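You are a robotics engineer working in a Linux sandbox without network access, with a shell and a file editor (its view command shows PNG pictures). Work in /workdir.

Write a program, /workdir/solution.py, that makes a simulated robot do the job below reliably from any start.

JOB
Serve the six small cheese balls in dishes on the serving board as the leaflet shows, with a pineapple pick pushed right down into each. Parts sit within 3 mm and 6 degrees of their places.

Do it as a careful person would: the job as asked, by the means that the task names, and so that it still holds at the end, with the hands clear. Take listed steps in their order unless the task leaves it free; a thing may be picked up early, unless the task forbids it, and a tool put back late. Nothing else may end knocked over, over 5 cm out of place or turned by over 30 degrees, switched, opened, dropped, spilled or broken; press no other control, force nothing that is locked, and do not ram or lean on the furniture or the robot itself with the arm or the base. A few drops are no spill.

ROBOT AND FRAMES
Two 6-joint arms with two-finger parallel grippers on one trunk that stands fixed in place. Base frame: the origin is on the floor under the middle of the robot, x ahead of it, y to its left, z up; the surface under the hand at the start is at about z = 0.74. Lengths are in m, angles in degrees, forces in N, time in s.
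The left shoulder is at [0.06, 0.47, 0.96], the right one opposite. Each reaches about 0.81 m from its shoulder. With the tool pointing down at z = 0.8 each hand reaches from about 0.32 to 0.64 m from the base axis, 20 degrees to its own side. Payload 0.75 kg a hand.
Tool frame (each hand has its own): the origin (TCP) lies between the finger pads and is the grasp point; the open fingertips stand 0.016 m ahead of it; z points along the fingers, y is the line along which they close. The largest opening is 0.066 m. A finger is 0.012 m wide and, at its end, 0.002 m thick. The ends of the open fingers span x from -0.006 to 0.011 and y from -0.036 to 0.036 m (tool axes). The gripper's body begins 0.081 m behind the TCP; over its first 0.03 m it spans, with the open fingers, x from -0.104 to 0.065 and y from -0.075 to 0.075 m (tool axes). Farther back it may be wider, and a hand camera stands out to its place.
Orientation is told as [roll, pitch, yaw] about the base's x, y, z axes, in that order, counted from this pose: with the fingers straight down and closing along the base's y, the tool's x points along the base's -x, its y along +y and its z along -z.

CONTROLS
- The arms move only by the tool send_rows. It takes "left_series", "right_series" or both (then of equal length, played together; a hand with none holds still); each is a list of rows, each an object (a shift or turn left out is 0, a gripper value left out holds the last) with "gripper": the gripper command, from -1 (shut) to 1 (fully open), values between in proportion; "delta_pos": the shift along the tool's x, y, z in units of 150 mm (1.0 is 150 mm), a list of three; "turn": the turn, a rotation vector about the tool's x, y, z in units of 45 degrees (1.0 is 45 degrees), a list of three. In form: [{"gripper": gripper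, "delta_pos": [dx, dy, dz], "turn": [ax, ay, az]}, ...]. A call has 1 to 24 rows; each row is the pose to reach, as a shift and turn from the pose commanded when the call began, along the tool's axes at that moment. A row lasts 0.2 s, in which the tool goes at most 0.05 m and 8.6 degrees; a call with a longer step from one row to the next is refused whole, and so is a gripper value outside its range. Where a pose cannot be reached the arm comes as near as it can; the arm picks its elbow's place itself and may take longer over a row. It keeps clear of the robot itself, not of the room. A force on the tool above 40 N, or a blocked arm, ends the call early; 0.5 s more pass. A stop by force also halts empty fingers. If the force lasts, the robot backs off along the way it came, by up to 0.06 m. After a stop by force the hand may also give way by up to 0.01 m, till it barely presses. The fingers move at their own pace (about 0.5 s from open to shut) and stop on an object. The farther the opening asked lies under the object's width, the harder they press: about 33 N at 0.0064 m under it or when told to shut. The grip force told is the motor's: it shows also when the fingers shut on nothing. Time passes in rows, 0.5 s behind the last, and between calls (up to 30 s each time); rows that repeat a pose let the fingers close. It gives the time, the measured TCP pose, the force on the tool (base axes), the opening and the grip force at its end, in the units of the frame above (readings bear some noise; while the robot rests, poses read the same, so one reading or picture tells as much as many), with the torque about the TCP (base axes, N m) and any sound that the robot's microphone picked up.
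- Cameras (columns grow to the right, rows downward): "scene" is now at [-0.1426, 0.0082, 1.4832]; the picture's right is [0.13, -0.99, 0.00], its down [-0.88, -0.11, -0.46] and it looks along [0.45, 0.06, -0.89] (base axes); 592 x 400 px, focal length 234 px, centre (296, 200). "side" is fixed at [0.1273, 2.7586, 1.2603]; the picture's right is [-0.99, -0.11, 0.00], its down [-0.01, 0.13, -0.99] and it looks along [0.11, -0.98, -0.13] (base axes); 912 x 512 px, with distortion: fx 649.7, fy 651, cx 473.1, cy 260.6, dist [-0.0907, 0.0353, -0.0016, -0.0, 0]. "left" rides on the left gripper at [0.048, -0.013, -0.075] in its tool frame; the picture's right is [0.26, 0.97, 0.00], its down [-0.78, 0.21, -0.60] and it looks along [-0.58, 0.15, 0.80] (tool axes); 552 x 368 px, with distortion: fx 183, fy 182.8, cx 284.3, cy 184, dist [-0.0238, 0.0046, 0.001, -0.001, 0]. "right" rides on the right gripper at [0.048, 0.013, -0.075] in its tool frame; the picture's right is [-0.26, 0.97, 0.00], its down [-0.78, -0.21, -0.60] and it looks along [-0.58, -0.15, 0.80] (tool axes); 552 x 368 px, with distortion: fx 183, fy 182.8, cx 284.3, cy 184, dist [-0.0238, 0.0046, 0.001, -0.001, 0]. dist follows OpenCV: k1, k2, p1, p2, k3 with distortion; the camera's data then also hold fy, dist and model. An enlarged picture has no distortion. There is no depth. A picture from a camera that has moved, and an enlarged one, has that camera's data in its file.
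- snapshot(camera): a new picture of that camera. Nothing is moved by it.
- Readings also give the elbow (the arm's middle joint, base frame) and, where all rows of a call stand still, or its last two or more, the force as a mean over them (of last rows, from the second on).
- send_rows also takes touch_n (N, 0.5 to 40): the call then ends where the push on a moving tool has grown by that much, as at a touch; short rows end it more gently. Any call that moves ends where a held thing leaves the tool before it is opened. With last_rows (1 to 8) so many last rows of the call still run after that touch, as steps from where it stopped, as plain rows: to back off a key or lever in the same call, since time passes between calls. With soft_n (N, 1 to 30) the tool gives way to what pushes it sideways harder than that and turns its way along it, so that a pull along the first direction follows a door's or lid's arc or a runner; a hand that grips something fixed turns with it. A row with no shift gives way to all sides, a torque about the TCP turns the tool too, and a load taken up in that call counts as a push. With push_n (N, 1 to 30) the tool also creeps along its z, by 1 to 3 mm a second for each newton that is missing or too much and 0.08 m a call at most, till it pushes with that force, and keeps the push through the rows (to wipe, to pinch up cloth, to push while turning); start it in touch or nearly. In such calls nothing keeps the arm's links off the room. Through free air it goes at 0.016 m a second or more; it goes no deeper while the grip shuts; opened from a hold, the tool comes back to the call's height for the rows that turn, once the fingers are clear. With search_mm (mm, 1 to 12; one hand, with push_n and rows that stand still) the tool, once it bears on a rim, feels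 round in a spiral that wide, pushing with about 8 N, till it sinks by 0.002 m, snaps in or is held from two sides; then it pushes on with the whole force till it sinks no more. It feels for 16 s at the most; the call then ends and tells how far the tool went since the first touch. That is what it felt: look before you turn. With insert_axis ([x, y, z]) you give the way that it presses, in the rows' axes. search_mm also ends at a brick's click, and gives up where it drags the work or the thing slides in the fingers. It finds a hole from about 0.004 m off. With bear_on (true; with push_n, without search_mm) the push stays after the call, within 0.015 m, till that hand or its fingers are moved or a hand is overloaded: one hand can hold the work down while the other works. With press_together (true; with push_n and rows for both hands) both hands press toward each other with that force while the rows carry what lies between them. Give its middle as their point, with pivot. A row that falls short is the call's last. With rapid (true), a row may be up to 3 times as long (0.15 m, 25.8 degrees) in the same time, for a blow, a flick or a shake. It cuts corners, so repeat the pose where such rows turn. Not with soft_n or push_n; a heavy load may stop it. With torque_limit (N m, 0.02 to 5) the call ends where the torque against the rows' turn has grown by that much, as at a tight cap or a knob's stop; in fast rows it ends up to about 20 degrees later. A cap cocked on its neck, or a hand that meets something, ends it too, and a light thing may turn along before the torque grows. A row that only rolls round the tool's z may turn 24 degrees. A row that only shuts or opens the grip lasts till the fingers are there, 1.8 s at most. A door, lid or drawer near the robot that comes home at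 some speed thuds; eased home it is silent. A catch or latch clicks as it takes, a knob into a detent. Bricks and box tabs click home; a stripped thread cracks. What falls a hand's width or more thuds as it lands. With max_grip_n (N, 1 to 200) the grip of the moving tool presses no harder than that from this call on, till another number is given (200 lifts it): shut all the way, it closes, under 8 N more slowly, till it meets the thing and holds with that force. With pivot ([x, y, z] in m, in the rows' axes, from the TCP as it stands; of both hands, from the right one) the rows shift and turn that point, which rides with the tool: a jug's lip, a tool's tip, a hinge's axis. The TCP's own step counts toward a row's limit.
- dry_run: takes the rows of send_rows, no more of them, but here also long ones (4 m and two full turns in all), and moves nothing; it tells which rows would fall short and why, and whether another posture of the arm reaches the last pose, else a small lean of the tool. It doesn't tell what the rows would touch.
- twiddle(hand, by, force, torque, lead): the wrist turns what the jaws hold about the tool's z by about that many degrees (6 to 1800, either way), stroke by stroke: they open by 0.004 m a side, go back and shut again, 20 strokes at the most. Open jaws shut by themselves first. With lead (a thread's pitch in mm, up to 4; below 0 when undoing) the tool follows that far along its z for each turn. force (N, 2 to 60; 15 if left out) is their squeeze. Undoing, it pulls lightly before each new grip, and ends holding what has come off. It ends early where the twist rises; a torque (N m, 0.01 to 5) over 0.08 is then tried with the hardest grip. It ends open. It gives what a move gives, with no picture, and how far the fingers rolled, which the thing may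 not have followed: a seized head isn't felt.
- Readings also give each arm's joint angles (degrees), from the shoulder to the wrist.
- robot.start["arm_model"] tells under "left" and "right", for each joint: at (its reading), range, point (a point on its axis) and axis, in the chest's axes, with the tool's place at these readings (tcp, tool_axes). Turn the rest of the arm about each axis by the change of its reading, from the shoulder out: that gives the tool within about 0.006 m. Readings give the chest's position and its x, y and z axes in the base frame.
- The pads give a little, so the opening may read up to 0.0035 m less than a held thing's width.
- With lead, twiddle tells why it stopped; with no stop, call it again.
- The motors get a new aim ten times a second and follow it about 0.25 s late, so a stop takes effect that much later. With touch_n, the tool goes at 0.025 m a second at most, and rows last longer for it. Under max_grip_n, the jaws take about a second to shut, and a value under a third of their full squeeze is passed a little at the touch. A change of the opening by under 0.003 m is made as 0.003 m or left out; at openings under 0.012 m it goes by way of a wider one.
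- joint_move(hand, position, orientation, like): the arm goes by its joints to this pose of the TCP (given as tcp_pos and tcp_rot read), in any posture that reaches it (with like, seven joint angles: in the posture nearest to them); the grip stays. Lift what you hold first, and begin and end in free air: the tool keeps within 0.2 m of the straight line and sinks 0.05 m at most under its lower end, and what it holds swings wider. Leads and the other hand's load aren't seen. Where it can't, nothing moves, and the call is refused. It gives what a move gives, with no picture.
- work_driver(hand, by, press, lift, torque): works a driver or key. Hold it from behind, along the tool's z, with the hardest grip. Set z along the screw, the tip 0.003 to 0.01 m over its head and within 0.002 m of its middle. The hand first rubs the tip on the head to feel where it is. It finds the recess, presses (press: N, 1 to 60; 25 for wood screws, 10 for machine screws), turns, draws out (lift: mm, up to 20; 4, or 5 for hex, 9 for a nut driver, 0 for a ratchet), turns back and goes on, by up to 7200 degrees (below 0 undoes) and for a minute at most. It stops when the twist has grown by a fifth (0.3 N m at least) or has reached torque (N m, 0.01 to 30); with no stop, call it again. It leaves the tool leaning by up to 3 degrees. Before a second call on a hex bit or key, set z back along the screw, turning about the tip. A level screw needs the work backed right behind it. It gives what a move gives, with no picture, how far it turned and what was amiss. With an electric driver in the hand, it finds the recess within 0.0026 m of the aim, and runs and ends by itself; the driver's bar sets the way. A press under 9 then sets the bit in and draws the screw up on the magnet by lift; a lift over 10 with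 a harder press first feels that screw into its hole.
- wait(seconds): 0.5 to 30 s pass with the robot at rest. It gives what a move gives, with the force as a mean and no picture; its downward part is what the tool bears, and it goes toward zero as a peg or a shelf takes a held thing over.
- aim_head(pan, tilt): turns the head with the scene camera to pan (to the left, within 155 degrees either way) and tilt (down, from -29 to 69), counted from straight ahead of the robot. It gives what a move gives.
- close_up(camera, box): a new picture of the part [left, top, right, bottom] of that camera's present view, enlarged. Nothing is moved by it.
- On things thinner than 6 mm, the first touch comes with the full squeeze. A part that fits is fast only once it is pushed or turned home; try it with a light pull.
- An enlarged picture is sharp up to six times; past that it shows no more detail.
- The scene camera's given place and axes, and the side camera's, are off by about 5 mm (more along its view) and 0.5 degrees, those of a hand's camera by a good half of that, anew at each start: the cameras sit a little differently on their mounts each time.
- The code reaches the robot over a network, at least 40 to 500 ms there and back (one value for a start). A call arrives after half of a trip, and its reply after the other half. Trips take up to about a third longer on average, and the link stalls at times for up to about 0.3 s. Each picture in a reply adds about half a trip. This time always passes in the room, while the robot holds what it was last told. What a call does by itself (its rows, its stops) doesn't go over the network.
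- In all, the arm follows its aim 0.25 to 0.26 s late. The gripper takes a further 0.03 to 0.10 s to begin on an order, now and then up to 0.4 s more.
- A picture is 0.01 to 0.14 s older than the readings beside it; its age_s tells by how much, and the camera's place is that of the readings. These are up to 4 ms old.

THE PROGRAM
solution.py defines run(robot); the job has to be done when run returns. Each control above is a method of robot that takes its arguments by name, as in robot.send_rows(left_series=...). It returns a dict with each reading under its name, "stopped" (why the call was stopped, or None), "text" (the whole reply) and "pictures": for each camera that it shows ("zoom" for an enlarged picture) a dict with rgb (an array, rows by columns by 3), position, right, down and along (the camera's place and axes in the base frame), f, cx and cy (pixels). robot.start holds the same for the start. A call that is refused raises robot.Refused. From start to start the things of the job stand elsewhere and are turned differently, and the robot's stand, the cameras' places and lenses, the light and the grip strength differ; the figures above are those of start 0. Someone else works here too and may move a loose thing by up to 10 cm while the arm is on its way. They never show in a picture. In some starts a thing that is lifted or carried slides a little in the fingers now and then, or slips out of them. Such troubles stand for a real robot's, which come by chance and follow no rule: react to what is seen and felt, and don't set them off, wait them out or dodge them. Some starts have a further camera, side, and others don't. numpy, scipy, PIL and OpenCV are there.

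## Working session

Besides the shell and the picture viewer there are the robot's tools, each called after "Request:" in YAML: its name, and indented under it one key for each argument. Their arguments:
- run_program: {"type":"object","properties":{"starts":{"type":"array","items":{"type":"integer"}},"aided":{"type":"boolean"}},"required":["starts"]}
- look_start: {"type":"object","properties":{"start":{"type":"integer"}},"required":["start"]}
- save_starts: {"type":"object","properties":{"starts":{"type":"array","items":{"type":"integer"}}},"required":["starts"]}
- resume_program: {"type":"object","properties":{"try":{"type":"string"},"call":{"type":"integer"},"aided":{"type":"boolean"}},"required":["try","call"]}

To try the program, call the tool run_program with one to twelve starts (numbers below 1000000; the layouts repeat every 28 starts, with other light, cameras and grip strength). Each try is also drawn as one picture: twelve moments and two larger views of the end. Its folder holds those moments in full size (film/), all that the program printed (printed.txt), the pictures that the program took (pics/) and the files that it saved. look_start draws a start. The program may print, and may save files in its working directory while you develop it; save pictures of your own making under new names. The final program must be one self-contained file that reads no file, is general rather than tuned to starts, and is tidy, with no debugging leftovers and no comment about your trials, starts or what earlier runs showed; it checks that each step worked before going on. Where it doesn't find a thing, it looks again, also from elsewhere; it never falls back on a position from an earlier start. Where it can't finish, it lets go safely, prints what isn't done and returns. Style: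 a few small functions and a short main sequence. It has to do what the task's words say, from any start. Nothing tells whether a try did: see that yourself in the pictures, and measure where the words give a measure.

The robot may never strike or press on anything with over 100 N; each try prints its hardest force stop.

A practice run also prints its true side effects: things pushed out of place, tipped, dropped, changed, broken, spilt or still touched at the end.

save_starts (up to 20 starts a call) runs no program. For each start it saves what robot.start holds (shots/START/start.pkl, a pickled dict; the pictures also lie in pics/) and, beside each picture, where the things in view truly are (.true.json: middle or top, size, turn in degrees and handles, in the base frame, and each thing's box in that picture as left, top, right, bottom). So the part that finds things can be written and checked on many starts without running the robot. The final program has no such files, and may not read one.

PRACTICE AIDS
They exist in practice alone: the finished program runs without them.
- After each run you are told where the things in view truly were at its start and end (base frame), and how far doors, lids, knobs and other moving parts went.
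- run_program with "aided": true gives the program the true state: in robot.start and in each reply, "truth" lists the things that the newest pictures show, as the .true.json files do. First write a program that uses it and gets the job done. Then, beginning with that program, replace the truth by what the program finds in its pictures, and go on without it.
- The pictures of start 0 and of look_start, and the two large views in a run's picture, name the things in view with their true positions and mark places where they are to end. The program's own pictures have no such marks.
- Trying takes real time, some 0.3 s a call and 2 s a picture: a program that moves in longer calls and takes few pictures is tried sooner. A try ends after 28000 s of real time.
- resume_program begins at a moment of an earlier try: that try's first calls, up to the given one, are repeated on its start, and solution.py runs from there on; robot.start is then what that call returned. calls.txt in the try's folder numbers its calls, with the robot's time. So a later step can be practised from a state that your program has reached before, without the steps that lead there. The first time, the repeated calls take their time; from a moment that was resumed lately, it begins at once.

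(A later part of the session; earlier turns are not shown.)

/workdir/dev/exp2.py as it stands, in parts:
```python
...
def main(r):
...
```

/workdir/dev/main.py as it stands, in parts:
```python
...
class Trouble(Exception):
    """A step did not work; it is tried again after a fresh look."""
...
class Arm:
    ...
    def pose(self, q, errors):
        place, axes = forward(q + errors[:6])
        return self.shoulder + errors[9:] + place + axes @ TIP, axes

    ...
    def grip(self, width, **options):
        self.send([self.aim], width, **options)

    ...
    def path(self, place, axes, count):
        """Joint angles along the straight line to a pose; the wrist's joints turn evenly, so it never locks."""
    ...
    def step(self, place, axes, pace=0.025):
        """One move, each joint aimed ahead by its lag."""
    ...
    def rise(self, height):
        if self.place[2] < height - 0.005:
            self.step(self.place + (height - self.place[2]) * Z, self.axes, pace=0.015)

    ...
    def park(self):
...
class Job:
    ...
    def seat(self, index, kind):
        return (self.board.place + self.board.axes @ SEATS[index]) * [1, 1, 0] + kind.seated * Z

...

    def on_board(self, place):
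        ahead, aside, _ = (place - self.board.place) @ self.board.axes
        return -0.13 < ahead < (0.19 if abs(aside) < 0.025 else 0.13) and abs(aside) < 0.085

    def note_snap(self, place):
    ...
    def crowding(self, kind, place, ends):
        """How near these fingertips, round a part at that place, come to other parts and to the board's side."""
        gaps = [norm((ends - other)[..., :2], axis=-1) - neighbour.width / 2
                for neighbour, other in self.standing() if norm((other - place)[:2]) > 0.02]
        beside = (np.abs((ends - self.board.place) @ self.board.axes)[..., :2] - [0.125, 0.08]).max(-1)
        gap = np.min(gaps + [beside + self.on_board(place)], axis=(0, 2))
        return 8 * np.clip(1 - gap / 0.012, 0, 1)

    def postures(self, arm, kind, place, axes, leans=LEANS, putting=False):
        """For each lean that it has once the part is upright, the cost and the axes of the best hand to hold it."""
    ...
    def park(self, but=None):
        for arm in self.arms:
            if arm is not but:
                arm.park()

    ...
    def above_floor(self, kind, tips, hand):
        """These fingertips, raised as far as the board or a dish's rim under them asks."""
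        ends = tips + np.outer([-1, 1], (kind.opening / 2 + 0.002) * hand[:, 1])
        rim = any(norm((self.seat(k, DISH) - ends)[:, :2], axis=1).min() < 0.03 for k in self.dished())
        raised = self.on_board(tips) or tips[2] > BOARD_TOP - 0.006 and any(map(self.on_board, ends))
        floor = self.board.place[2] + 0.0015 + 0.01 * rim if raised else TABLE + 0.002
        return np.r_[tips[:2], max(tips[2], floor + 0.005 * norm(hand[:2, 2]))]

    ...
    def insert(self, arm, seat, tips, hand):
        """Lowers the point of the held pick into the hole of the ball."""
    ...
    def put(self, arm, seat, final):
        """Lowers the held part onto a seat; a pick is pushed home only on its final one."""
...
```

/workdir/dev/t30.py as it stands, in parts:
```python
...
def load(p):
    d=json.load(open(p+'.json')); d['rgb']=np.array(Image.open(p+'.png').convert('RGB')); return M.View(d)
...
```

```bash
cd /workdir; F='s/ +/ /g; s/\.[0-9] / /g; s/\.[0-9]\]/]/g; s/\. / /g; s/ [0-9]+s [0-9]+s\]/]/'; grep -E 'survey|choose|DROP' runs/025_start26/out.txt | sed -E "$F" | cut -c1-140 | head -18;  awk '/^DROP 229/{p=1} p' runs/025_start26/out.txt | grep -v -E 'board|rim q|fingers' | sed -n 10,30p | sed -E "$F" | cut -c1-150
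```

```text
[52] survey dish(459,202,758,99) dish(492,382,758,99) dish(239,403,758,99) dish(342,388,758,98) dish(325,227,758,98)
[52] choose left dish [460 202 758 ] lean 15 seat 4 goal 4
[72] choose left dish [492 382 758 ] lean 20 seat 5 goal 5
[95] choose left dish [325 227 758 ] lean 20 seat 2 goal 2
DROP 114 at [294 17 805 ] -> [297 27 778.] tilt 0 board [ 75 -11 20.]
[118] survey dish(239,403,758,99) dish(342,388,758,98) dish(304,24,769,86)
[118] choose right dish [304 24 769 ] lean 25 seat 2 goal 2
DROP 136 at [263 -28 805 ] -> [262 -27 774.] tilt 26 board [110 44 16.]
[140] survey dish(239,403,758,99) dish(342,388,758,98) dish_(261,-29,766,66)
[140] choose left dish FALLEN26 [261 -29 766] lean 45 seat 3 goal 3
[146] choose left dish FALLEN25 [252 -33 780] lean 45 seat 2 goal 2
[171] choose right dish [369 55 769 ] lean 25 seat 2 goal 2
[181] choose right dish [375 53 772] lean 20 seat 2 goal 2
[204] choose left dish [342 388 758 ] lean 20 seat 0 goal 0
DROP 229 at [263 60 805 ] -> [298 58 760.] tilt 0 board [ 76 -40 1.]
[233] survey dish(239,403,758,99) dish(221,64,758,64)
[233] choose left dish [221 64 758 ] lean 40 seat 0 goal 0
[255] survey dish(239,403,758,99) dish(221,64,758,62)
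 244 grip 72 -> 65 at [212 60 760] q [-55 -31 70 -32 76 138.]
 254 tipped q0.59 [209 175 766] tilt 12 az 174
 255 tipped q0.39 [ 260 -416 755] tilt 102 az -160
 255 tipped q0.36 [ 338 -212 764] tilt 47 az 1
[255] survey dish(239,403,758,99) dish(221,64,758,62)
[255] choose left dish [221 64 758 ] lean 40 seat 0 goal 0
 260 grip 66 -> 65 at [216 64 811] q [-55 -36 69 -30 83 132.]
 265 go x3 miss [ 2 -3 9]
Trouble: the hand does not get there
 266 grip 72 -> 65 at [212 60 760] q [-55 -31 70 -31 76 138.]
 276 tipped q0.57 [209 175 766] tilt 13 az 173
 277 tipped q0.44 [ 260 -414 756 ] tilt 102 az -161
 277 tipped q0.36 [ 338 -210 764] tilt 47 az -0
[277] survey dish(239,403,758,99) dish(221,64,758,62)
[277] choose left dish [221 64 758 ] lean 35 seat 0 goal 0
 282 grip 66 -> 65 at [217 62 810] q [-56 -39 71 -27 78 131.]
 288 go x3 miss [ 2 -4 9]
Trouble: the hand does not get there
 289 grip 72 -> 65 at [213 59 759] q [-56 -34 73 -29 71 136.]
 299 tipped q0.57 [209 175 766] tilt 13 az 175
 300 tipped q0.39 [ 260 -416 755] tilt 108 az -155
```

```bash
cd /workdir; python3 - <<'EOF'
p='dev/main.py'; s=open(p).read()
def rep(a,b):
    global s
    assert s.count(a)==1,(s.count(a),a); s=s.replace(a,b)
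rep('''    def on_board(self, place):
        ahead, aside, _ = (place - self.board.place) @ self.board.axes
        return -0.13 < ahead < (0.19 if abs(aside) < 0.025 else 0.13) and abs(aside) < 0.085
''','''    def off_board(self, places):
        """How far these places are outside the board and its handle."""
        local = ((places - self.board.place) @ self.board.axes)[..., :2]
        slab, handle = np.abs(local) - [0.125, 0.08], np.abs(local - [0.125, 0]) - [0.06, 0.0175]
        return np.minimum(slab.max(-1), handle.max(-1))

    def on_board(self, place):
        return self.off_board(place) < 0.005
''')
rep('''        beside = (np.abs((ends - self.board.place) @ self.board.axes)[..., :2] - [0.125, 0.08]).max(-1)
        gap = np.min(gaps + [beside + self.on_board(place)], axis=(0, 2))
''','''        gap = np.min(gaps + [self.off_board(ends) + self.on_board(place)], axis=(0, 2))
''')
rep('''and any(map(self.on_board, ends))''','''and self.on_board(ends).any()''')
open(p,'w').write(s)
p='dev/harness.py'; s=open(p).read()
s+='''
def food_drops(balls=2,picks=3):
    """whole job, balls and picks let fall somewhere on their way"""
    def patch(M,r):
        M.Job.review=lambda j:None
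        rng=np.random.default_rng(int(abs(r.start['left_tcp_pos'][1])*1e5)+int(r.start['left_tcp_pos'][0]*1e4)); put=M.Job.put
        left={1:set(rng.choice(6,balls,replace=False)),2:set(rng.choice(6,picks,replace=False))}
        def p(j,arm,seat,final):
            kind=arm.load.kind; done=sum(c>kind.layer for c in j.layers)
            if done in left.get(kind.layer,()):
                left[kind.layer].discard(done); share=rng.uniform(0.05,0.9); name=arm.load.name
                goal=j.seat(seat,kind); (c,),(hand,)=j.postures(arm,kind,goal,j.board.axes,[arm.lean],True)
                j.park(but=arm); arm.rise(kind.travel); q=arm.path(np.r_[goal[:2],kind.travel],hand,20)[int(share*20)]
                at,hand=arm.pose(q,arm.errors); arm.step(at,hand); arm.load=None; arm.grip(0.05)
                print('DROP %d %s at %s'%(len(r.log),name,at*1000)); raise M.Trouble('dropped on purpose')
            return put(j,arm,seat,final)
        M.Job.put=p
    return patch
'''
open(p,'w').write(s)
EOF
awk 'length>120' dev/main.py; cp dev/main.py dev/main_v6.py
cat > solution.py <<'EOF'
import sys; sys.path.insert(0,'/workdir/dev')
import harness
def run(robot): harness.run(robot,harness.food_drops())
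EOF
python3 -c "import solution"
```

```text
(no output)
```

Request:
run_program:
  starts: [1,2,5,7,9,11,13,14,19,23]
  aided: true

```text
start 1: the program ran to its end; ended at 3172 s after 1280 calls; force stops 0; side effects: none; picture: runs/026_start1/film.png
truly, at the start (base frame, m): serving board middle [0.43, 0.02, 0.749], turned -90.0 degrees; tasting dish middle [0.293, 0.33, 0.749], turned 49.0 degrees; pecan cheese ball middle [0.328, -0.196, 0.762], turned -99.0 degrees; tasting dish middle [0.281, 0.08, 0.749], turned -31.0 degrees; chive cheese ball middle [0.399, -0.207, 0.762], turned -99.0 degrees; tasting dish middle [0.44, 0.309, 0.749], turned -9.0 degrees; paprika cheese ball middle [0.317, -0.263, 0.762], turned -99.0 degrees; tasting dish middle [0.415, 0.226, 0.749], turned -15.0 degrees; paprika cheese ball middle [0.307, -0.33, 0.762], turned -99.0 degrees; tasting dish middle [0.565, 0.276, 0.749], turned -79.0 degrees; pecan cheese ball middle [0.378, -0.341, 0.762], turned -99.0 degrees; tasting dish middle [0.577, 0.118, 0.749], turned -41.0 degrees; chive cheese ball middle [0.388, -0.274, 0.762], turned -99.0 degrees; pineapple pick middle [0.557, -0.166, 0.775], turned -82.0 degrees; pineapple pick middle [0.564, -0.211, 0.775], turned -82.0 degrees; pineapple pick middle [0.57, -0.255, 0.775], turned -82.0 degrees
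truly, at the end (base frame, m): serving board middle [0.43, 0.02, 0.749], turned -90.0 degrees; tasting dish middle [0.394, 0.049, 0.76], turned 83.0 degrees; pecan cheese ball middle [0.393, 0.128, 0.775], turned -131.0 degrees; tasting dish middle [0.468, 0.126, 0.76], turned -15.0 degrees; chive cheese ball middle [0.468, -0.029, 0.775], turned -50.0 degrees; tasting dish middle [0.394, -0.03, 0.76], turned 29.0 degrees; paprika cheese ball middle [0.467, 0.127, 0.775], turned -130.0 degrees; tasting dish middle [0.469, 0.05, 0.76], turned 5.0 degrees; paprika cheese ball middle [0.393, -0.029, 0.775], turned 58.0 degrees; tasting dish middle [0.392, 0.128, 0.76], turned -125.0 degrees; pecan cheese ball middle [0.468, 0.05, 0.775], turned -25.0 degrees; tasting dish middle [0.468, -0.028, 0.76], turned -62.0 degrees; chive cheese ball middle [0.394, 0.052, 0.775], turned 45.0 degrees; pineapple pick middle [0.641, 0.116, 0.749], turned 109.0 degrees; pineapple pick middle [0.468, 0.05, 0.805], turned 0.0 degrees; pineapple pick middle [0.394, 0.052, 0.806], turned 122.0 degrees

start 2: the program ran to its end; ended at 1638 s after 747 calls; force stops 0; side effects: bites paprika0 on the floor; picture: runs/026_start2/film.png
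truly, at the start (base frame, m): serving board middle [0.45, 0.07, 0.749], turned 0.0 degrees; tasting dish middle [0.286, 0.372, 0.749], turned -61.0 degrees; pecan cheese ball middle [0.327, -0.2, 0.762], turned -91.0 degrees; tasting dish middle [0.288, 0.215, 0.749], turned 163.0 degrees; chive cheese ball middle [0.399, -0.202, 0.762], turned -91.0 degrees; tasting dish middle [0.406, 0.443, 0.749], turned 170.0 degrees; paprika cheese ball middle [0.326, -0.268, 0.762], turned -91.0 degrees; tasting dish middle [0.404, 0.294, 0.749], turned -5.0 degrees; paprika cheese ball middle [0.324, -0.336, 0.762], turned -91.0 degrees; tasting dish middle [0.507, 0.427, 0.749], turned -107.0 degrees; pecan cheese ball middle [0.396, -0.338, 0.762], turned -91.0 degrees; tasting dish middle [0.591, 0.21, 0.749], turned -29.0 degrees; chive cheese ball middle [0.398, -0.27, 0.762], turned -91.0 degrees; pineapple pick middle [0.558, -0.113, 0.775], turned -101.0 degrees; pineapple pick middle [0.549, -0.158, 0.775], turned -101.0 degrees; pineapple pick middle [0.54, -0.202, 0.775], turned -101.0 degrees
truly, at the end (base frame, m): serving board middle [0.45, 0.07, 0.749], turned 0.0 degrees; tasting dish middle [0.42, 0.032, 0.76], turned -31.0 degrees; pecan cheese ball middle [0.418, 0.108, 0.775], turned -31.0 degrees; tasting dish middle [0.498, 0.109, 0.76], turned -138.0 degrees; chive cheese ball middle [0.498, 0.109, 0.775], turned -111.0 degrees; tasting dish middle [0.341, 0.033, 0.76], turned 161.0 degrees; paprika cheese ball middle [0.145, -0.388, 0.017], turned -49.0 degrees; tasting dish middle [0.498, 0.033, 0.76], turned 26.0 degrees; paprika cheese ball middle [0.497, 0.033, 0.775], turned -141.0 degrees; tasting dish middle [0.42, 0.108, 0.76], turned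 -115.0 degrees; pecan cheese ball middle [0.342, 0.032, 0.775], turned -1.0 degrees; tasting dish middle [0.342, 0.109, 0.76], turned -26.0 degrees; chive cheese ball middle [0.419, 0.033, 0.775], turned -123.0 degrees; pineapple pick middle [0.558, -0.113, 0.775], turned -101.0 degrees; pineapple pick middle [0.549, -0.158, 0.775], turned -101.0 degrees; pineapple pick middle [0.54, -0.202, 0.775], turned -101.0 degrees

start 5: the program ran to its end; ended at 2522 s after 1245 calls; force stops 0; side effects: none; picture: runs/026_start5/film.png
truly, at the start (base frame, m): serving board middle [0.424, 0.062, 0.749], turned -170.0 degrees; tasting dish middle [0.273, 0.393, 0.749], turned -89.0 degrees; pecan cheese ball middle [0.299, -0.176, 0.762], turned -65.0 degrees; tasting dish middle [0.326, 0.296, 0.749], turned -91.0 degrees; chive cheese ball middle [0.364, -0.146, 0.762], turned -65.0 degrees; tasting dish middle [0.495, 0.484, 0.749], turned 50.0 degrees; paprika cheese ball middle [0.327, -0.237, 0.762], turned -65.0 degrees; tasting dish middle [0.4, 0.248, 0.749], turned -95.0 degrees; paprika cheese ball middle [0.355, -0.299, 0.762], turned -65.0 degrees; tasting dish middle [0.542, 0.368, 0.749], turned -97.0 degrees; pecan cheese ball middle [0.421, -0.269, 0.762], turned -65.0 degrees; tasting dish middle [0.541, 0.283, 0.749], turned -84.0 degrees; chive cheese ball middle [0.393, -0.208, 0.762], turned -65.0 degrees; pineapple pick middle [0.525, -0.134, 0.775], turned -83.0 degrees; pineapple pick middle [0.53, -0.179, 0.775], turned -83.0 degrees; pineapple pick middle [0.535, -0.223, 0.775], turned -83.0 degrees
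truly, at the end (base frame, m): serving board middle [0.424, 0.062, 0.749], turned -171.0 degrees; tasting dish middle [0.459, 0.029, 0.76], turned 153.0 degrees; pecan cheese ball middle [0.46, 0.029, 0.775], turned 16.0 degrees; tasting dish middle [0.526, 0.118, 0.76], turned -151.0 degrees; chive cheese ball middle [0.447, 0.106, 0.775], turned -17.0 degrees; tasting dish middle [0.383, 0.018, 0.76], turned -47.0 degrees; paprika cheese ball middle [0.537, 0.043, 0.775], turned -103.0 degrees; tasting dish middle [0.447, 0.105, 0.76], turned -144.0 degrees; paprika cheese ball middle [0.372, 0.09, 0.775], turned 14.0 degrees; tasting dish middle [0.371, 0.091, 0.76], turned -178.0 degrees; pecan cheese ball middle [0.525, 0.119, 0.775], turned 27.0 degrees; tasting dish middle [0.537, 0.043, 0.76], turned -73.0 degrees; chive cheese ball middle [0.405, 0.251, 0.756], turned 163.0 degrees; pineapple pick middle [0.525, 0.119, 0.805], turned -81.0 degrees; pineapple pick middle [0.53, -0.179, 0.775], turned -83.0 degrees; pineapple pick middle [0.535, -0.223, 0.775], turned -83.0 degrees

start 7: the program ran to its end; ended at 3834 s after 1716 calls; force stops 0; side effects: pecan mill leaflet was pushed out of place; bites pecan0 is still touched; picture: runs/026_start7/film.png
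truly, at the start (base frame, m): serving board middle [0.38, -0.03, 0.749], turned -90.0 degrees; tasting dish middle [0.271, 0.287, 0.749], turned 164.0 degrees; pecan cheese ball middle [0.282, -0.273, 0.762], turned -113.0 degrees; tasting dish middle [0.225, 0.182, 0.749], turned -64.0 degrees; chive cheese ball middle [0.348, -0.302, 0.762], turned -113.0 degrees; tasting dish middle [0.447, 0.257, 0.749], turned 54.0 degrees; paprika cheese ball middle [0.255, -0.336, 0.762], turned -113.0 degrees; tasting dish middle [0.316, 0.181, 0.749], turned -139.0 degrees; paprika cheese ball middle [0.228, -0.398, 0.762], turned -113.0 degrees; tasting dish middle [0.446, 0.362, 0.749], turned 150.0 degrees; pecan cheese ball middle [0.294, -0.427, 0.762], turned -113.0 degrees; tasting dish middle [0.527, 0.136, 0.749], turned -133.0 degrees; chive cheese ball middle [0.321, -0.364, 0.762], turned -113.0 degrees; pineapple pick middle [0.5, -0.234, 0.775], turned -104.0 degrees; pineapple pick middle [0.489, -0.278, 0.775], turned -104.0 degrees; pineapple pick middle [0.479, -0.322, 0.775], turned -104.0 degrees
truly, at the end (base frame, m): serving board middle [0.381, -0.031, 0.749], turned -90.0 degrees; tasting dish middle [0.421, 0.076, 0.76], turned -149.0 degrees; pecan cheese ball middle [0.184, -0.246, 0.758], turned -177.0 degrees; tasting dish middle [0.344, -0.001, 0.76], turned 26.0 degrees; chive cheese ball middle [0.344, 0.001, 0.775], turned -53.0 degrees; tasting dish middle [0.418, -0.08, 0.76], turned 71.0 degrees; paprika cheese ball middle [0.342, -0.078, 0.775], turned -97.0 degrees; tasting dish middle [0.341, -0.079, 0.76], turned 160.0 degrees; paprika cheese ball middle [0.42, 0.076, 0.775], turned 119.0 degrees; tasting dish middle [0.417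, -0.001, 0.76], turned 160.0 degrees; pecan cheese ball middle [0.419, 0.001, 0.775], turned -174.0 degrees; tasting dish middle [0.343, 0.077, 0.76], turned 168.0 degrees; chive cheese ball middle [0.419, -0.08, 0.775], turned -3.0 degrees; pineapple pick middle [0.42, 0.076, 0.805], turned -1.0 degrees; pineapple pick middle [0.349, -0.315, 0.755], turned 110.0 degrees; pineapple pick middle [0.342, -0.078, 0.805], turned 90.0 degrees

start 9: the program ran to its end; ended at 2681 s after 1278 calls; force stops 0; side effects: none; picture: runs/026_start9/film.png
truly, at the start (base frame, m): serving board middle [0.376, 0.029, 0.749], turned -101.0 degrees; tasting dish middle [0.266, 0.461, 0.749], turned 127.0 degrees; pecan cheese ball middle [0.272, -0.249, 0.762], turned -65.0 degrees; tasting dish middle [0.307, 0.308, 0.749], turned 60.0 degrees; chive cheese ball middle [0.338, -0.219, 0.762], turned -65.0 degrees; tasting dish middle [0.369, 0.4, 0.749], turned 28.0 degrees; paprika cheese ball middle [0.301, -0.311, 0.762], turned -65.0 degrees; tasting dish middle [0.415, 0.257, 0.749], turned -9.0 degrees; paprika cheese ball middle [0.329, -0.373, 0.762], turned -65.0 degrees; tasting dish middle [0.499, 0.384, 0.749], turned -38.0 degrees; pecan cheese ball middle [0.395, -0.342, 0.762], turned -65.0 degrees; tasting dish middle [0.722, 0.293, 0.749], turned 145.0 degrees; chive cheese ball middle [0.366, -0.281, 0.762], turned -65.0 degrees; pineapple pick middle [0.604, -0.161, 0.775], turned -93.0 degrees; pineapple pick middle [0.602, -0.206, 0.775], turned -93.0 degrees; pineapple pick middle [0.6, -0.251, 0.775], turned -93.0 degrees
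truly, at the end (base frame, m): serving board middle [0.377, 0.028, 0.749], turned -101.0 degrees; tasting dish middle [0.419, 0.05, 0.76], turned 168.0 degrees; pecan cheese ball middle [0.418, 0.05, 0.775], turned -97.0 degrees; tasting dish middle [0.404, -0.026, 0.76], turned 100.0 degrees; chive cheese ball middle [0.345, 0.064, 0.775], turned -25.0 degrees; tasting dish middle [0.433, 0.128, 0.76], turned 68.0 degrees; paprika cheese ball middle [0.329, -0.011, 0.775], turned -35.0 degrees; tasting dish middle [0.346, 0.064, 0.76], turned -95.0 degrees; paprika cheese ball middle [0.434, 0.127, 0.775], turned 34.0 degrees; tasting dish middle [0.358, 0.142, 0.76], turned -68.0 degrees; pecan cheese ball middle [0.359, 0.143, 0.775], turned 14.0 degrees; tasting dish middle [0.329, -0.01, 0.76], turned 90.0 degrees; chive cheese ball middle [0.405, -0.026, 0.775], turned 5.0 degrees; pineapple pick middle [0.405, -0.026, 0.805], turned -10.0 degrees; pineapple pick middle [0.418, 0.05, 0.805], turned -11.0 degrees; pineapple pick middle [0.359, 0.143, 0.805], turned -11.0 degrees

start 11: the program ran to its end; ended at 1668 s after 849 calls; force stops 0; side effects: bites paprika1 on the floor; picture: runs/026_start11/film.png
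truly, at the start (base frame, m): serving board middle [0.378, 0.016, 0.749], turned -93.0 degrees; tasting dish middle [0.354, 0.454, 0.749], turned 173.0 degrees; pecan cheese ball middle [0.287, -0.245, 0.762], turned -87.0 degrees; tasting dish middle [0.311, 0.267, 0.749], turned -173.0 degrees; chive cheese ball middle [0.359, -0.242, 0.762], turned -87.0 degrees; tasting dish middle [0.481, 0.364, 0.749], turned -158.0 degrees; paprika cheese ball middle [0.291, -0.313, 0.762], turned -87.0 degrees; tasting dish middle [0.465, 0.247, 0.749], turned -4.0 degrees; paprika cheese ball middle [0.294, -0.381, 0.762], turned -87.0 degrees; tasting dish middle [0.446, 0.478, 0.749], turned 92.0 degrees; pecan cheese ball middle [0.366, -0.377, 0.762], turned -87.0 degrees; tasting dish middle [0.603, 0.295, 0.749], turned 46.0 degrees; chive cheese ball middle [0.363, -0.309, 0.762], turned -87.0 degrees; pineapple pick middle [0.466, -0.204, 0.775], turned -77.0 degrees; pineapple pick middle [0.476, -0.248, 0.775], turned -77.0 degrees; pineapple pick middle [0.486, -0.292, 0.775], turned -77.0 degrees
truly, at the end (base frame, m): serving board middle [0.377, 0.016, 0.749], turned -93.0 degrees; tasting dish middle [0.422, 0.123, 0.76], turned 79.0 degrees; pecan cheese ball middle [0.417, 0.046, 0.775], turned -131.0 degrees; tasting dish middle [0.414, -0.033, 0.76], turned 125.0 degrees; chive cheese ball middle [0.342, 0.05, 0.775], turned -18.0 degrees; tasting dish middle [0.344, 0.125, 0.76], turned 145.0 degrees; paprika cheese ball middle [0.421, 0.123, 0.775], turned -100.0 degrees; tasting dish middle [0.342, 0.048, 0.76], turned -61.0 degrees; tasting dish middle [0.337, -0.029, 0.76], turned -11.0 degrees; pecan cheese ball middle [0.345, 0.125, 0.775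], turned 9.0 degrees; tasting dish middle [0.417, 0.046, 0.76], turned 15.0 degrees; chive cheese ball middle [0.413, -0.033, 0.775], turned -125.0 degrees; pineapple pick middle [0.466, -0.204, 0.775], turned -77.0 degrees; pineapple pick middle [0.476, -0.248, 0.775], turned -77.0 degrees; pineapple pick middle [0.486, -0.292, 0.775], turned -77.0 degrees; pineapple pick middle [0.496, -0.336, 0.775], turned -77.0 degrees

start 13: the program ran to its end; ended at 1784 s after 738 calls; force stops 0; side effects: none; picture: runs/026_start13/film.png
truly, at the start (base frame, m): serving board middle [0.528, 0.038, 0.749], turned -26.0 degrees; tasting dish middle [0.501, 0.329, 0.749], turned 118.0 degrees; pecan cheese ball middle [0.453, -0.197, 0.762], turned -118.0 degrees; tasting dish middle [0.401, 0.274, 0.749], turned -90.0 degrees; chive cheese ball middle [0.517, -0.23, 0.762], turned -118.0 degrees; tasting dish middle [0.553, 0.424, 0.749], turned -89.0 degrees; paprika cheese ball middle [0.421, -0.257, 0.762], turned -118.0 degrees; tasting dish middle [0.584, 0.237, 0.749], turned -177.0 degrees; paprika cheese ball middle [0.389, -0.317, 0.762], turned -118.0 degrees; tasting dish middle [0.608, 0.323, 0.749], turned -92.0 degrees; pecan cheese ball middle [0.453, -0.35, 0.762], turned -118.0 degrees; tasting dish middle [0.719, 0.323, 0.749], turned 9.0 degrees; chive cheese ball middle [0.485, -0.29, 0.762], turned -118.0 degrees; pineapple pick middle [0.635, -0.188, 0.775], turned -89.0 degrees; pineapple pick middle [0.636, -0.233, 0.775], turned -89.0 degrees; pineapple pick middle [0.636, -0.278, 0.775], turned -89.0 degrees
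truly, at the end (base frame, m): serving board middle [0.528, 0.038, 0.749], turned -26.0 degrees; tasting dish middle [0.415, 0.051, 0.76], turned 162.0 degrees; pecan cheese ball middle [0.517, 0.085, 0.775], turned -105.0 degrees; tasting dish middle [0.484, 0.016, 0.76], turned -145.0 degrees; chive cheese ball middle [0.162, -0.067, 0.064], turned -167.0 degrees; tasting dish middle [0.517, 0.085, 0.76], turned -126.0 degrees; paprika cheese ball middle [0.421, -0.257, 0.762], turned -118.0 degrees; tasting dish middle [0.589, 0.051, 0.76], turned 147.0 degrees; paprika cheese ball middle [0.389, -0.317, 0.762], turned -118.0 degrees; tasting dish middle [0.447, 0.12, 0.76], turned -128.0 degrees; pecan cheese ball middle [0.414, 0.051, 0.775], turned -43.0 degrees; tasting dish middle [0.556, -0.017, 0.76], turned -29.0 degrees; chive cheese ball middle [0.587, 0.052, 0.775], turned -82.0 degrees; pineapple pick middle [0.635, -0.188, 0.775], turned -89.0 degrees; pineapple pick middle [0.636, -0.233, 0.775], turned -89.0 degrees; pineapple pick middle [0.636, -0.278, 0.775], turned -89.0 degrees

start 14: the program ran to its end; ended at 2153 s after 1040 calls; force stops 0; side effects: none; picture: runs/026_start14/film.png
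truly, at the start (base frame, m): serving board middle [0.369, 0.002, 0.749], turned -9.0 degrees; tasting dish middle [0.276, 0.328, 0.749], turned -76.0 degrees; pecan cheese ball middle [0.279, -0.167, 0.762], turned -99.0 degrees; tasting dish middle [0.286, 0.247, 0.749], turned 89.0 degrees; chive cheese ball middle [0.35, -0.178, 0.762], turned -99.0 degrees; tasting dish middle [0.383, 0.365, 0.749], turned -112.0 degrees; paprika cheese ball middle [0.268, -0.234, 0.762], turned -99.0 degrees; tasting dish middle [0.399, 0.174, 0.749], turned -49.0 degrees; paprika cheese ball middle [0.258, -0.301, 0.762], turned -99.0 degrees; tasting dish middle [0.514, 0.342, 0.749], turned 156.0 degrees; pecan cheese ball middle [0.329, -0.312, 0.762], turned -99.0 degrees; tasting dish middle [0.513, 0.227, 0.749], turned 178.0 degrees; chive cheese ball middle [0.339, -0.245, 0.762], turned -99.0 degrees; pineapple pick middle [0.459, -0.152, 0.775], turned -83.0 degrees; pineapple pick middle [0.465, -0.196, 0.775], turned -83.0 degrees; pineapple pick middle [0.471, -0.241, 0.775], turned -83.0 degrees
truly, at the end (base frame, m): serving board middle [0.369, 0.002, 0.749], turned -9.0 degrees; tasting dish middle [0.421, 0.032, 0.76], turned -34.0 degrees; pecan cheese ball middle [0.257, -0.019, 0.775], turned -139.0 degrees; tasting dish middle [0.412, -0.042, 0.76], turned 132.0 degrees; chive cheese ball middle [0.333, -0.027, 0.775], turned -163.0 degrees; tasting dish middle [0.346, 0.044, 0.76], turned -102.0 degrees; paprika cheese ball middle [0.268, 0.055, 0.775], turned -104.0 degrees; tasting dish middle [0.333, -0.03, 0.76], turned -102.0 degrees; paprika cheese ball middle [0.414, -0.04, 0.775], turned -12.0 degrees; tasting dish middle [0.268, 0.055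, 0.76], turned 52.0 degrees; pecan cheese ball middle [0.346, 0.042, 0.775], turned -35.0 degrees; tasting dish middle [0.258, -0.019, 0.76], turned 69.0 degrees; chive cheese ball middle [0.422, 0.031, 0.775], turned -38.0 degrees; pineapple pick middle [0.469, -0.148, 0.771], turned -82.0 degrees; pineapple pick middle [0.414, -0.04, 0.805], turned -132.0 degrees; pineapple pick middle [0.268, 0.055, 0.805], turned -9.0 degrees

start 19: the program ran to its end; ended at 2794 s after 1281 calls; force stops 0; side effects: pecan mill leaflet was pushed out of place; picture: runs/026_start19/film.png
truly, at the start (base frame, m): serving board middle [0.356, 0.037, 0.749], turned 6.0 degrees; tasting dish middle [0.264, 0.316, 0.749], turned 173.0 degrees; pecan cheese ball middle [0.324, -0.269, 0.762], turned -100.0 degrees; tasting dish middle [0.224, 0.186, 0.749], turned 110.0 degrees; chive cheese ball middle [0.395, -0.282, 0.762], turned -100.0 degrees; tasting dish middle [0.351, 0.349, 0.749], turned -52.0 degrees; paprika cheese ball middle [0.312, -0.336, 0.762], turned -100.0 degrees; tasting dish middle [0.412, 0.192, 0.749], turned 169.0 degrees; paprika cheese ball middle [0.3, -0.403, 0.762], turned -100.0 degrees; tasting dish middle [0.492, 0.399, 0.749], turned -76.0 degrees; pecan cheese ball middle [0.371, -0.416, 0.762], turned -100.0 degrees; tasting dish middle [0.499, 0.219, 0.749], turned -1.0 degrees; chive cheese ball middle [0.383, -0.349, 0.762], turned -100.0 degrees; pineapple pick middle [0.491, -0.177, 0.775], turned -80.0 degrees; pineapple pick middle [0.498, -0.221, 0.775], turned -80.0 degrees; pineapple pick middle [0.506, -0.266, 0.775], turned -80.0 degrees
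truly, at the end (base frame, m): serving board middle [0.356, 0.038, 0.749], turned 6.0 degrees; tasting dish middle [0.33, -0.002, 0.76], turned -162.0 degrees; pecan cheese ball middle [0.188, -0.108, 0.759], turned -83.0 degrees; tasting dish middle [0.407, 0.003, 0.76], turned -95.0 degrees; chive cheese ball middle [0.4, 0.08, 0.775], turned -125.0 degrees; tasting dish middle [0.4, 0.08, 0.76], turned -135.0 degrees; paprika cheese ball middle [0.247, 0.064, 0.775], turned -38.0 degrees; tasting dish middle [0.246, 0.065, 0.76], turned 32.0 degrees; paprika cheese ball middle [0.408, 0.004, 0.775], turned -137.0 degrees; tasting dish middle [0.254, -0.011, 0.76], turned 141.0 degrees; pecan cheese ball middle [0.324, 0.071, 0.775], turned 139.0 degrees; tasting dish middle [0.323, 0.071, 0.76], turned -56.0 degrees; chive cheese ball middle [0.33, 0.002, 0.775], turned -131.0 degrees; pineapple pick middle [0.491, -0.177, 0.775], turned -80.0 degrees; pineapple pick middle [0.498, -0.222, 0.775], turned -82.0 degrees; pineapple pick middle [0.324, 0.071, 0.805], turned -173.0 degrees

start 23: the program ran to its end; ended at 1047 s after 461 calls; force stops 0; side effects: none; picture: runs/026_start23/film.png
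truly, at the start (base frame, m): serving board middle [0.396, 0.028, 0.749], turned 175.0 degrees; tasting dish middle [0.318, 0.458, 0.749], turned 131.0 degrees; pecan cheese ball middle [0.26, -0.234, 0.762], turned -67.0 degrees; tasting dish middle [0.294, 0.185, 0.749], turned -26.0 degrees; chive cheese ball middle [0.326, -0.205, 0.762], turned -67.0 degrees; tasting dish middle [0.368, 0.313, 0.749], turned -104.0 degrees; paprika cheese ball middle [0.287, -0.296, 0.762], turned -67.0 degrees; tasting dish middle [0.449, 0.195, 0.749], turned 36.0 degrees; paprika cheese ball middle [0.314, -0.358, 0.762], turned -67.0 degrees; tasting dish middle [0.608, 0.398, 0.749], turned -65.0 degrees; pecan cheese ball middle [0.38, -0.33, 0.762], turned -67.0 degrees; tasting dish middle [0.556, 0.216, 0.749], turned -165.0 degrees; chive cheese ball middle [0.353, -0.267, 0.762], turned -67.0 degrees; pineapple pick middle [0.523, -0.216, 0.775], turned -99.0 degrees; pineapple pick middle [0.516, -0.26, 0.775], turned -99.0 degrees; pineapple pick middle [0.508, -0.305, 0.775], turned -99.0 degrees
truly, at the end (base frame, m): serving board middle [0.396, 0.028, 0.749], turned 175.0 degrees; tasting dish middle [0.421, -0.011, 0.76], turned 18.0 degrees; pecan cheese ball middle [0.113, -0.2, 0.065], turned -143.0 degrees; tasting dish middle [0.428, 0.064, 0.76], turned 29.0 degrees; chive cheese ball middle [0.326, -0.205, 0.762], turned -67.0 degrees; tasting dish middle [0.507, 0.057, 0.76], turned -68.0 degrees; paprika cheese ball middle [0.287, -0.296, 0.762], turned -67.0 degrees; tasting dish middle [0.344, -0.004, 0.76], turned 30.0 degrees; paprika cheese ball middle [0.314, -0.358, 0.762], turned -67.0 degrees; tasting dish middle [0.5, -0.019, 0.76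], turned -120.0 degrees; pecan cheese ball middle [0.506, 0.056, 0.775], turned -92.0 degrees; tasting dish middle [0.351, 0.071, 0.76], turned 146.0 degrees; chive cheese ball middle [0.353, -0.267, 0.762], turned -67.0 degrees; pineapple pick middle [0.523, -0.216, 0.775], turned -99.0 degrees; pineapple pick middle [0.516, -0.26, 0.775], turned -99.0 degrees; pineapple pick middle [0.508, -0.305, 0.775], turned -99.0 degrees
```

```bash
cd /workdir; for s in 1 2 5 7 9 11 13 14 19 23; do echo "== $s"; grep -E '^DROP|^Trouble|END|Not done|All six|Traceback' runs/026_start$s/out.txt | grep -v 'on purpose' | sed -E 's/ +/ /g; s/\.[0-9]?//g; s/Trouble: //' | uniq -c | cut -c7-60 | tr '\n' ';'; echo; done
```

```text
== 1
1 stopped in row 16 (left hand): the held thing left t;1 DROP 307 chive ball at [ 388 -161 824];1 stopped in row 6 (left hand): the held thing left th;1 DROP 504 paprika ball at [ 333 -226 824];1 stopped in row 16 (right hand): the held thing left ;2 a part does not show on its seat;1 DROP 731 pick at [ 474 -141 875 ];1 DROP 895 pick at [491 -16 875];1 no hand can bring the pick to its seat;1 a part does not show on its seat;1 no hand can bring the pick to its seat;1 DROP 1063 pick at [ 452 -111 875 ];2 the fingers missed the pick;1 no pick is found;1 no hand can bring the pick to its seat;2 the fingers missed the pick;1 no hand can bring the pick to its seat;1 Not done: pick on 2 seats, and what follows;1 END calls 1280 sim 3157 real 2626;
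== 2
1 DROP 366 paprika ball at [ 348 -217 823];9 no paprika ball is found;1 Not done: paprika ball on 1 seats, and what follows;1 END calls 747 sim 1637 real 1237;
== 5
1 the fingers missed the dish;1 DROP 230 pecan ball at [ 336 -116 824];1 DROP 645 chive ball at [ 386 -209 824];1 the pick misses the hole;1 DROP 900 pick at [ 495 -254 874];1 DROP 992 pick at [ 489 -188 874];3 the fingers missed the pick;1 the part below has tipped;2 the chive ball is not where it was seen;1 no chive ball is found;1 Not done: chive ball on 1 seats, and what follows;1 END calls 1245 sim 2521 real 2126;
== 7
1 DROP 230 pecan ball at [ 289 -201 824];1 stopped in row 12 (right hand): the held thing left ;4 the pecan ball is not where it was seen;1 DROP 518 chive ball at [ 367 -229 823];1 the hand does not get there;1 DROP 959 pick at [ 472 -315 873];1 DROP 1056 pick at [ 481 -279 872];1 DROP 1255 pick at [ 434 -238 874];2 the hand does not get there;1 the pick is not where it was seen;1 Not done: pick on 1 seats, and what follows;1 END calls 1716 sim 3834 real 3802;
== 9
1 DROP 290 chive ball at [382 -86 824];2 the hand does not get there;1 DROP 427 chive ball at [340 -21 825 ];1 DROP 862 pick at [454 -42 875];1 no hand can bring the pick to its seat;1 DROP 922 pick at [ 540 -234 875];2 the pick is not where it was seen;1 the hand does not get there;5 the pick is not where it was seen;1 no hand can bring the pick to its seat;1 the pick is not where it was seen;1 no pick is found;1 the pick is not where it was seen;1 Not done: pick on 2 seats, and what follows;1 END calls 1278 sim 2680 real 2298;
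== 11
1 stopped in row 6 (left hand): the held thing left th;1 the fingers missed the dish;1 DROP 314 chive ball at [ 361 -223 824];1 stopped in row 15 (right hand): the held thing left ;1 DROP 539 paprika ball at [ 311 -255 824 ];8 no paprika ball is found;1 Not done: paprika ball on 1 seats, and what follows;1 END calls 849 sim 1667 real 1300;
== 13
1 the dish is not where it was seen;1 DROP 334 chive ball at [ 507 -126 824];9 no chive ball is found;1 Not done: chive ball on 1 seats, and what follows;1 END calls 738 sim 1783 real 1469;
== 14
1 DROP 268 pecan ball at [ 324 -314 823];1 stopped in row 12 (right hand): the held thing left ;1 stopped in row 9 (right hand): the held thing left t;1 DROP 571 pick at [ 330 -117 874];6 the hand cannot go there;1 DROP 836 pick at [ 447 -156 874];3 the fingers missed the pick;2 the part does not show between the fingers;2 the pick is not where it was seen;1 the part below has tipped;1 Not done: paprika ball on 1 seats, and what follows;1 END calls 1040 sim 2153 real 1877;
== 19
1 DROP 259 pecan ball at [273 -89 824];3 the pecan ball is not where it was seen;1 DROP 458 pecan ball at [267 26 825];1 DROP 837 pick at [337 -89 874];1 the hand does not get there;2 a part does not show on its seat;2 the pecan ball is not where it was seen;1 no pecan ball is found;2 no hand can bring the pecan ball to its seat;2 the pecan ball is not where it was seen;1 Not done: pecan ball on 1 seats, and what follows;1 END calls 1281 sim 2793 real 2313;
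== 23
1 the dish is not where it was seen;1 DROP 259 pecan ball at [350 -89 824];2 the pecan ball is not where it was seen;1 no pecan ball is found;2 the pecan ball is not where it was seen;1 no pecan ball is found;2 the pecan ball is not where it was seen;1 Not done: pecan ball on 1 seats, and what follows;1 END calls 461 sim 1046 real 895;
```

```bash
cd /workdir; cat > dev/ev.sh <<'EOF'
#!/bin/bash
# events of a run between two calls
awk -v a=$2 -v b=$3 '{if(match($0,/^(\[| +|DROP )[0-9]+/)){s=substr($0,RSTART,RLENGTH); gsub(/[^0-9]/,"",s); n=s+0} if(n>=a&&n<=b)print}' runs/$1/out.txt | grep -E "${4:-survey|choose|DROP|Trouble|misfit|lying|ball_axes|grip 1.0}" | grep -v 'on purpose' | sed -E 's/ +/ /g; s/\.[0-9] / /g; s/\.[0-9]\]/]/g; s/\. / /g; s/\.\]/]/g; s/ [0-9]+s [0-9]+s\]/]/; s/ q \[.*//; s/choose //; s/Trouble: /! /; s/\[ /[/g; s/ \]/]/g' | cut -c1-130
EOF
chmod +x dev/ev.sh; echo == 7; dev/ev.sh 026_start7 230 520 'survey|choose|Trouble' | head -32
```

```text
== 7
[240] survey papri(251,-340,761,97) papri(225,-403,761,88) chive(343,-305,761,86) chive(317,-368,761,86) pecan(291,-431,761,80)
[240] right pecan ball [291 -431 761] lean 15 seat 0 goal 0
! stopped in row 12 (right hand): the held thing left the tool; the commanded pose is now the measured one
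[263] survey papri(228,-338,761,96) pecan(281,-339,761,94) papri(225,-403,761,88) chive(343,-305,761,86) chive(340,-382,761,82)
[263] right pecan ball [281 -339 761] lean 20 seat 0 goal 0
[300] left pecan ball [335 73 774] lean 20 seat 0 goal 0
[338] survey papri(228,-339,761,95) papri(225,-403,761,87) chive(343,-305,761,86) chive(340,-382,761,82) pecan(421,573,761,60)
[338] left pecan ball [421 573 761] lean 20 seat 3 goal 3
! the pecan ball is not where it was seen
[354] survey papri(228,-339,761,95) papri(225,-403,761,88) chive(343,-305,761,87) chive(340,-382,761,82) pecan(423,572,761,43)
[354] left pecan ball [423 572 761] lean 15 seat 3 goal 3
! the pecan ball is not where it was seen
[379] survey papri(228,-339,761,95) papri(225,-403,761,88) chive(343,-305,761,86) chive(340,-382,761,82) pecan(620,591,761,70)
[379] left pecan ball [620 591 761] lean 20 seat 3 goal 3
! the pecan ball is not where it was seen
[406] survey papri(228,-339,761,95) papri(225,-403,761,88) chive(343,-305,761,86) chive(340,-382,761,82) pecan(667,612,761,76) pec
[406] left pecan ball [667 612 761] lean 30 seat 3 goal 3
! the pecan ball is not where it was seen
[440] survey papri(228,-339,761,95) papri(225,-403,761,87) chive(343,-305,761,86) chive(340,-382,761,82) pecan(323,73,774,67)
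[440] right pecan ball [323 73 774] lean 25 seat 3 goal 3
[480] left pecan ball [411 -3 774] lean 25 seat 3 goal 3
[498] right chive ball [344 -305 761] lean 20 seat 5 goal 5
```

```bash
cd /workdir; echo == 19; dev/ev.sh 026_start19 837 1100 | head -40
```

```text
== 19
DROP 837 pick at [337 -89 874]
[847] survey pick(485,-162,768,76) pick(506,-294,768,73) pick(514,-338,768,71) pick(521,-382,768,71) pick(492,-206,768,69) pick_(2
[847] NO MOVE
 853 lying q0.82 [287 -71 750] tilt 71 az 106
! the hand does not get there
[868] survey pick(485,-162,768,75) pick(506,-294,768,73) pick(521,-382,768,70) pick(492,-206,768,69) pick(514,-338,768,68) pick_(2
[868] NO MOVE
 874 lying q0.83 [288 -72 750] tilt 71 az 105
 877 grip 1 -> 17 at [288 -72 745]
[895] survey pick(485,-162,768,76) pick_(494,232,749,75) pick(506,-294,768,73) pick(492,-206,768,70) pick(521,-382,768,70) pick(51
[895] left pick FALLEN90 [494 232 749] lean -45 seat 3 goal 3
 900 lying q0.87 [492 231 750] tilt 86 az 113
 903 grip 1 -> 17 at [494 228 747]
[924] right pick [315 84 798] lean 20 seat 3 goal 3
 938 grip 1 -> 17 at [318 83 797]
[966] misfit 0.92 [2, 2, 2, 2, 2, 2]
[966] left pick [315 84 798] lean 20 seat 3 goal 3
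 980 grip 1 -> 17 at [317 82 795]
[996] misfit 0.67 [2, 2, 2, 2, 2, 2]
[996] right pick [492 -206 768] lean 20 seat 0 goal 0
 1010 grip 1 -> 17 at [493 -209 766]
! a part does not show on its seat
[1028] survey pick(485,-162,768,76) pick(506,-294,768,74) pick(521,-381,768,72) pick(514,-338,768,67) pick(244,67,768,47)
[1028] right pick [-2 -0 -2] lean 20 seat 0 goal 0
! a part does not show on its seat
[1058] survey pecan(427,592,761,36)
[1058] left pecan ball [427 592 761] lean 25 seat 0 goal 0
 1063 ball_axes tilt 80 az 73
! the pecan ball is not where it was seen
[1090] survey pecan(472,54,774,62)
[1090] right pecan ball [472 54 774] lean 30 seat 0 goal 0
 1094 ball_axes tilt 80 az 52
! the pecan ball is not where it was seen
```

```bash
cd /workdir; ls; ls dev | head -100; wc -l dev/main.py; cat solution.py
```

```text
dev
pics
runs
shots
solution.py
start0
__pycache__
acc.py
acc2.py
arm.py
ballb.py
bfit.py
brief.sh
dims.py
dims2.py
ev.sh
exp1.py
exp2.py
fin.py
fing.py
fitsets.py
fr.py
harness.py
inhand.py
kin.py
lag3.py
lag4.py
lag5.py
layouts.py
lf.py
lib.py
main.py
main_v0.py
main_v1.py
main_v2.py
main_v3.py
main_v4.py
main_v5.py
main_v6.py
mkstate.py
mont.py
moves.py
moves2.py
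plot.py
reach.py
rel.py
rows.py
runs.py
seg.sh
shapes.py
slip.py
st14.pkl
stiff.py
t1.py
t10.py
t11.py
t12.py
t13.py
t14.py
t15.py
t16.py
t17.py
t18.py
t19.py
t2.py
t20.py
t21.py
t22.py
t23.py
t24.py
t25.py
t26.py
t27.py
t28.py
t29.py
t3.py
t30.py
t31.py
t32.py
t33.py
t4.py
t5.py
t6.py
t7.py
t8.py
t9.py
tab.py
track.py
vis.py
vision.py
vt.py
wrapper_solution.py
1343 dev/main.py
import sys; sys.path.insert(0,'/workdir/dev')
import harness
def run(robot): harness.run(robot,harness.food_drops())
```

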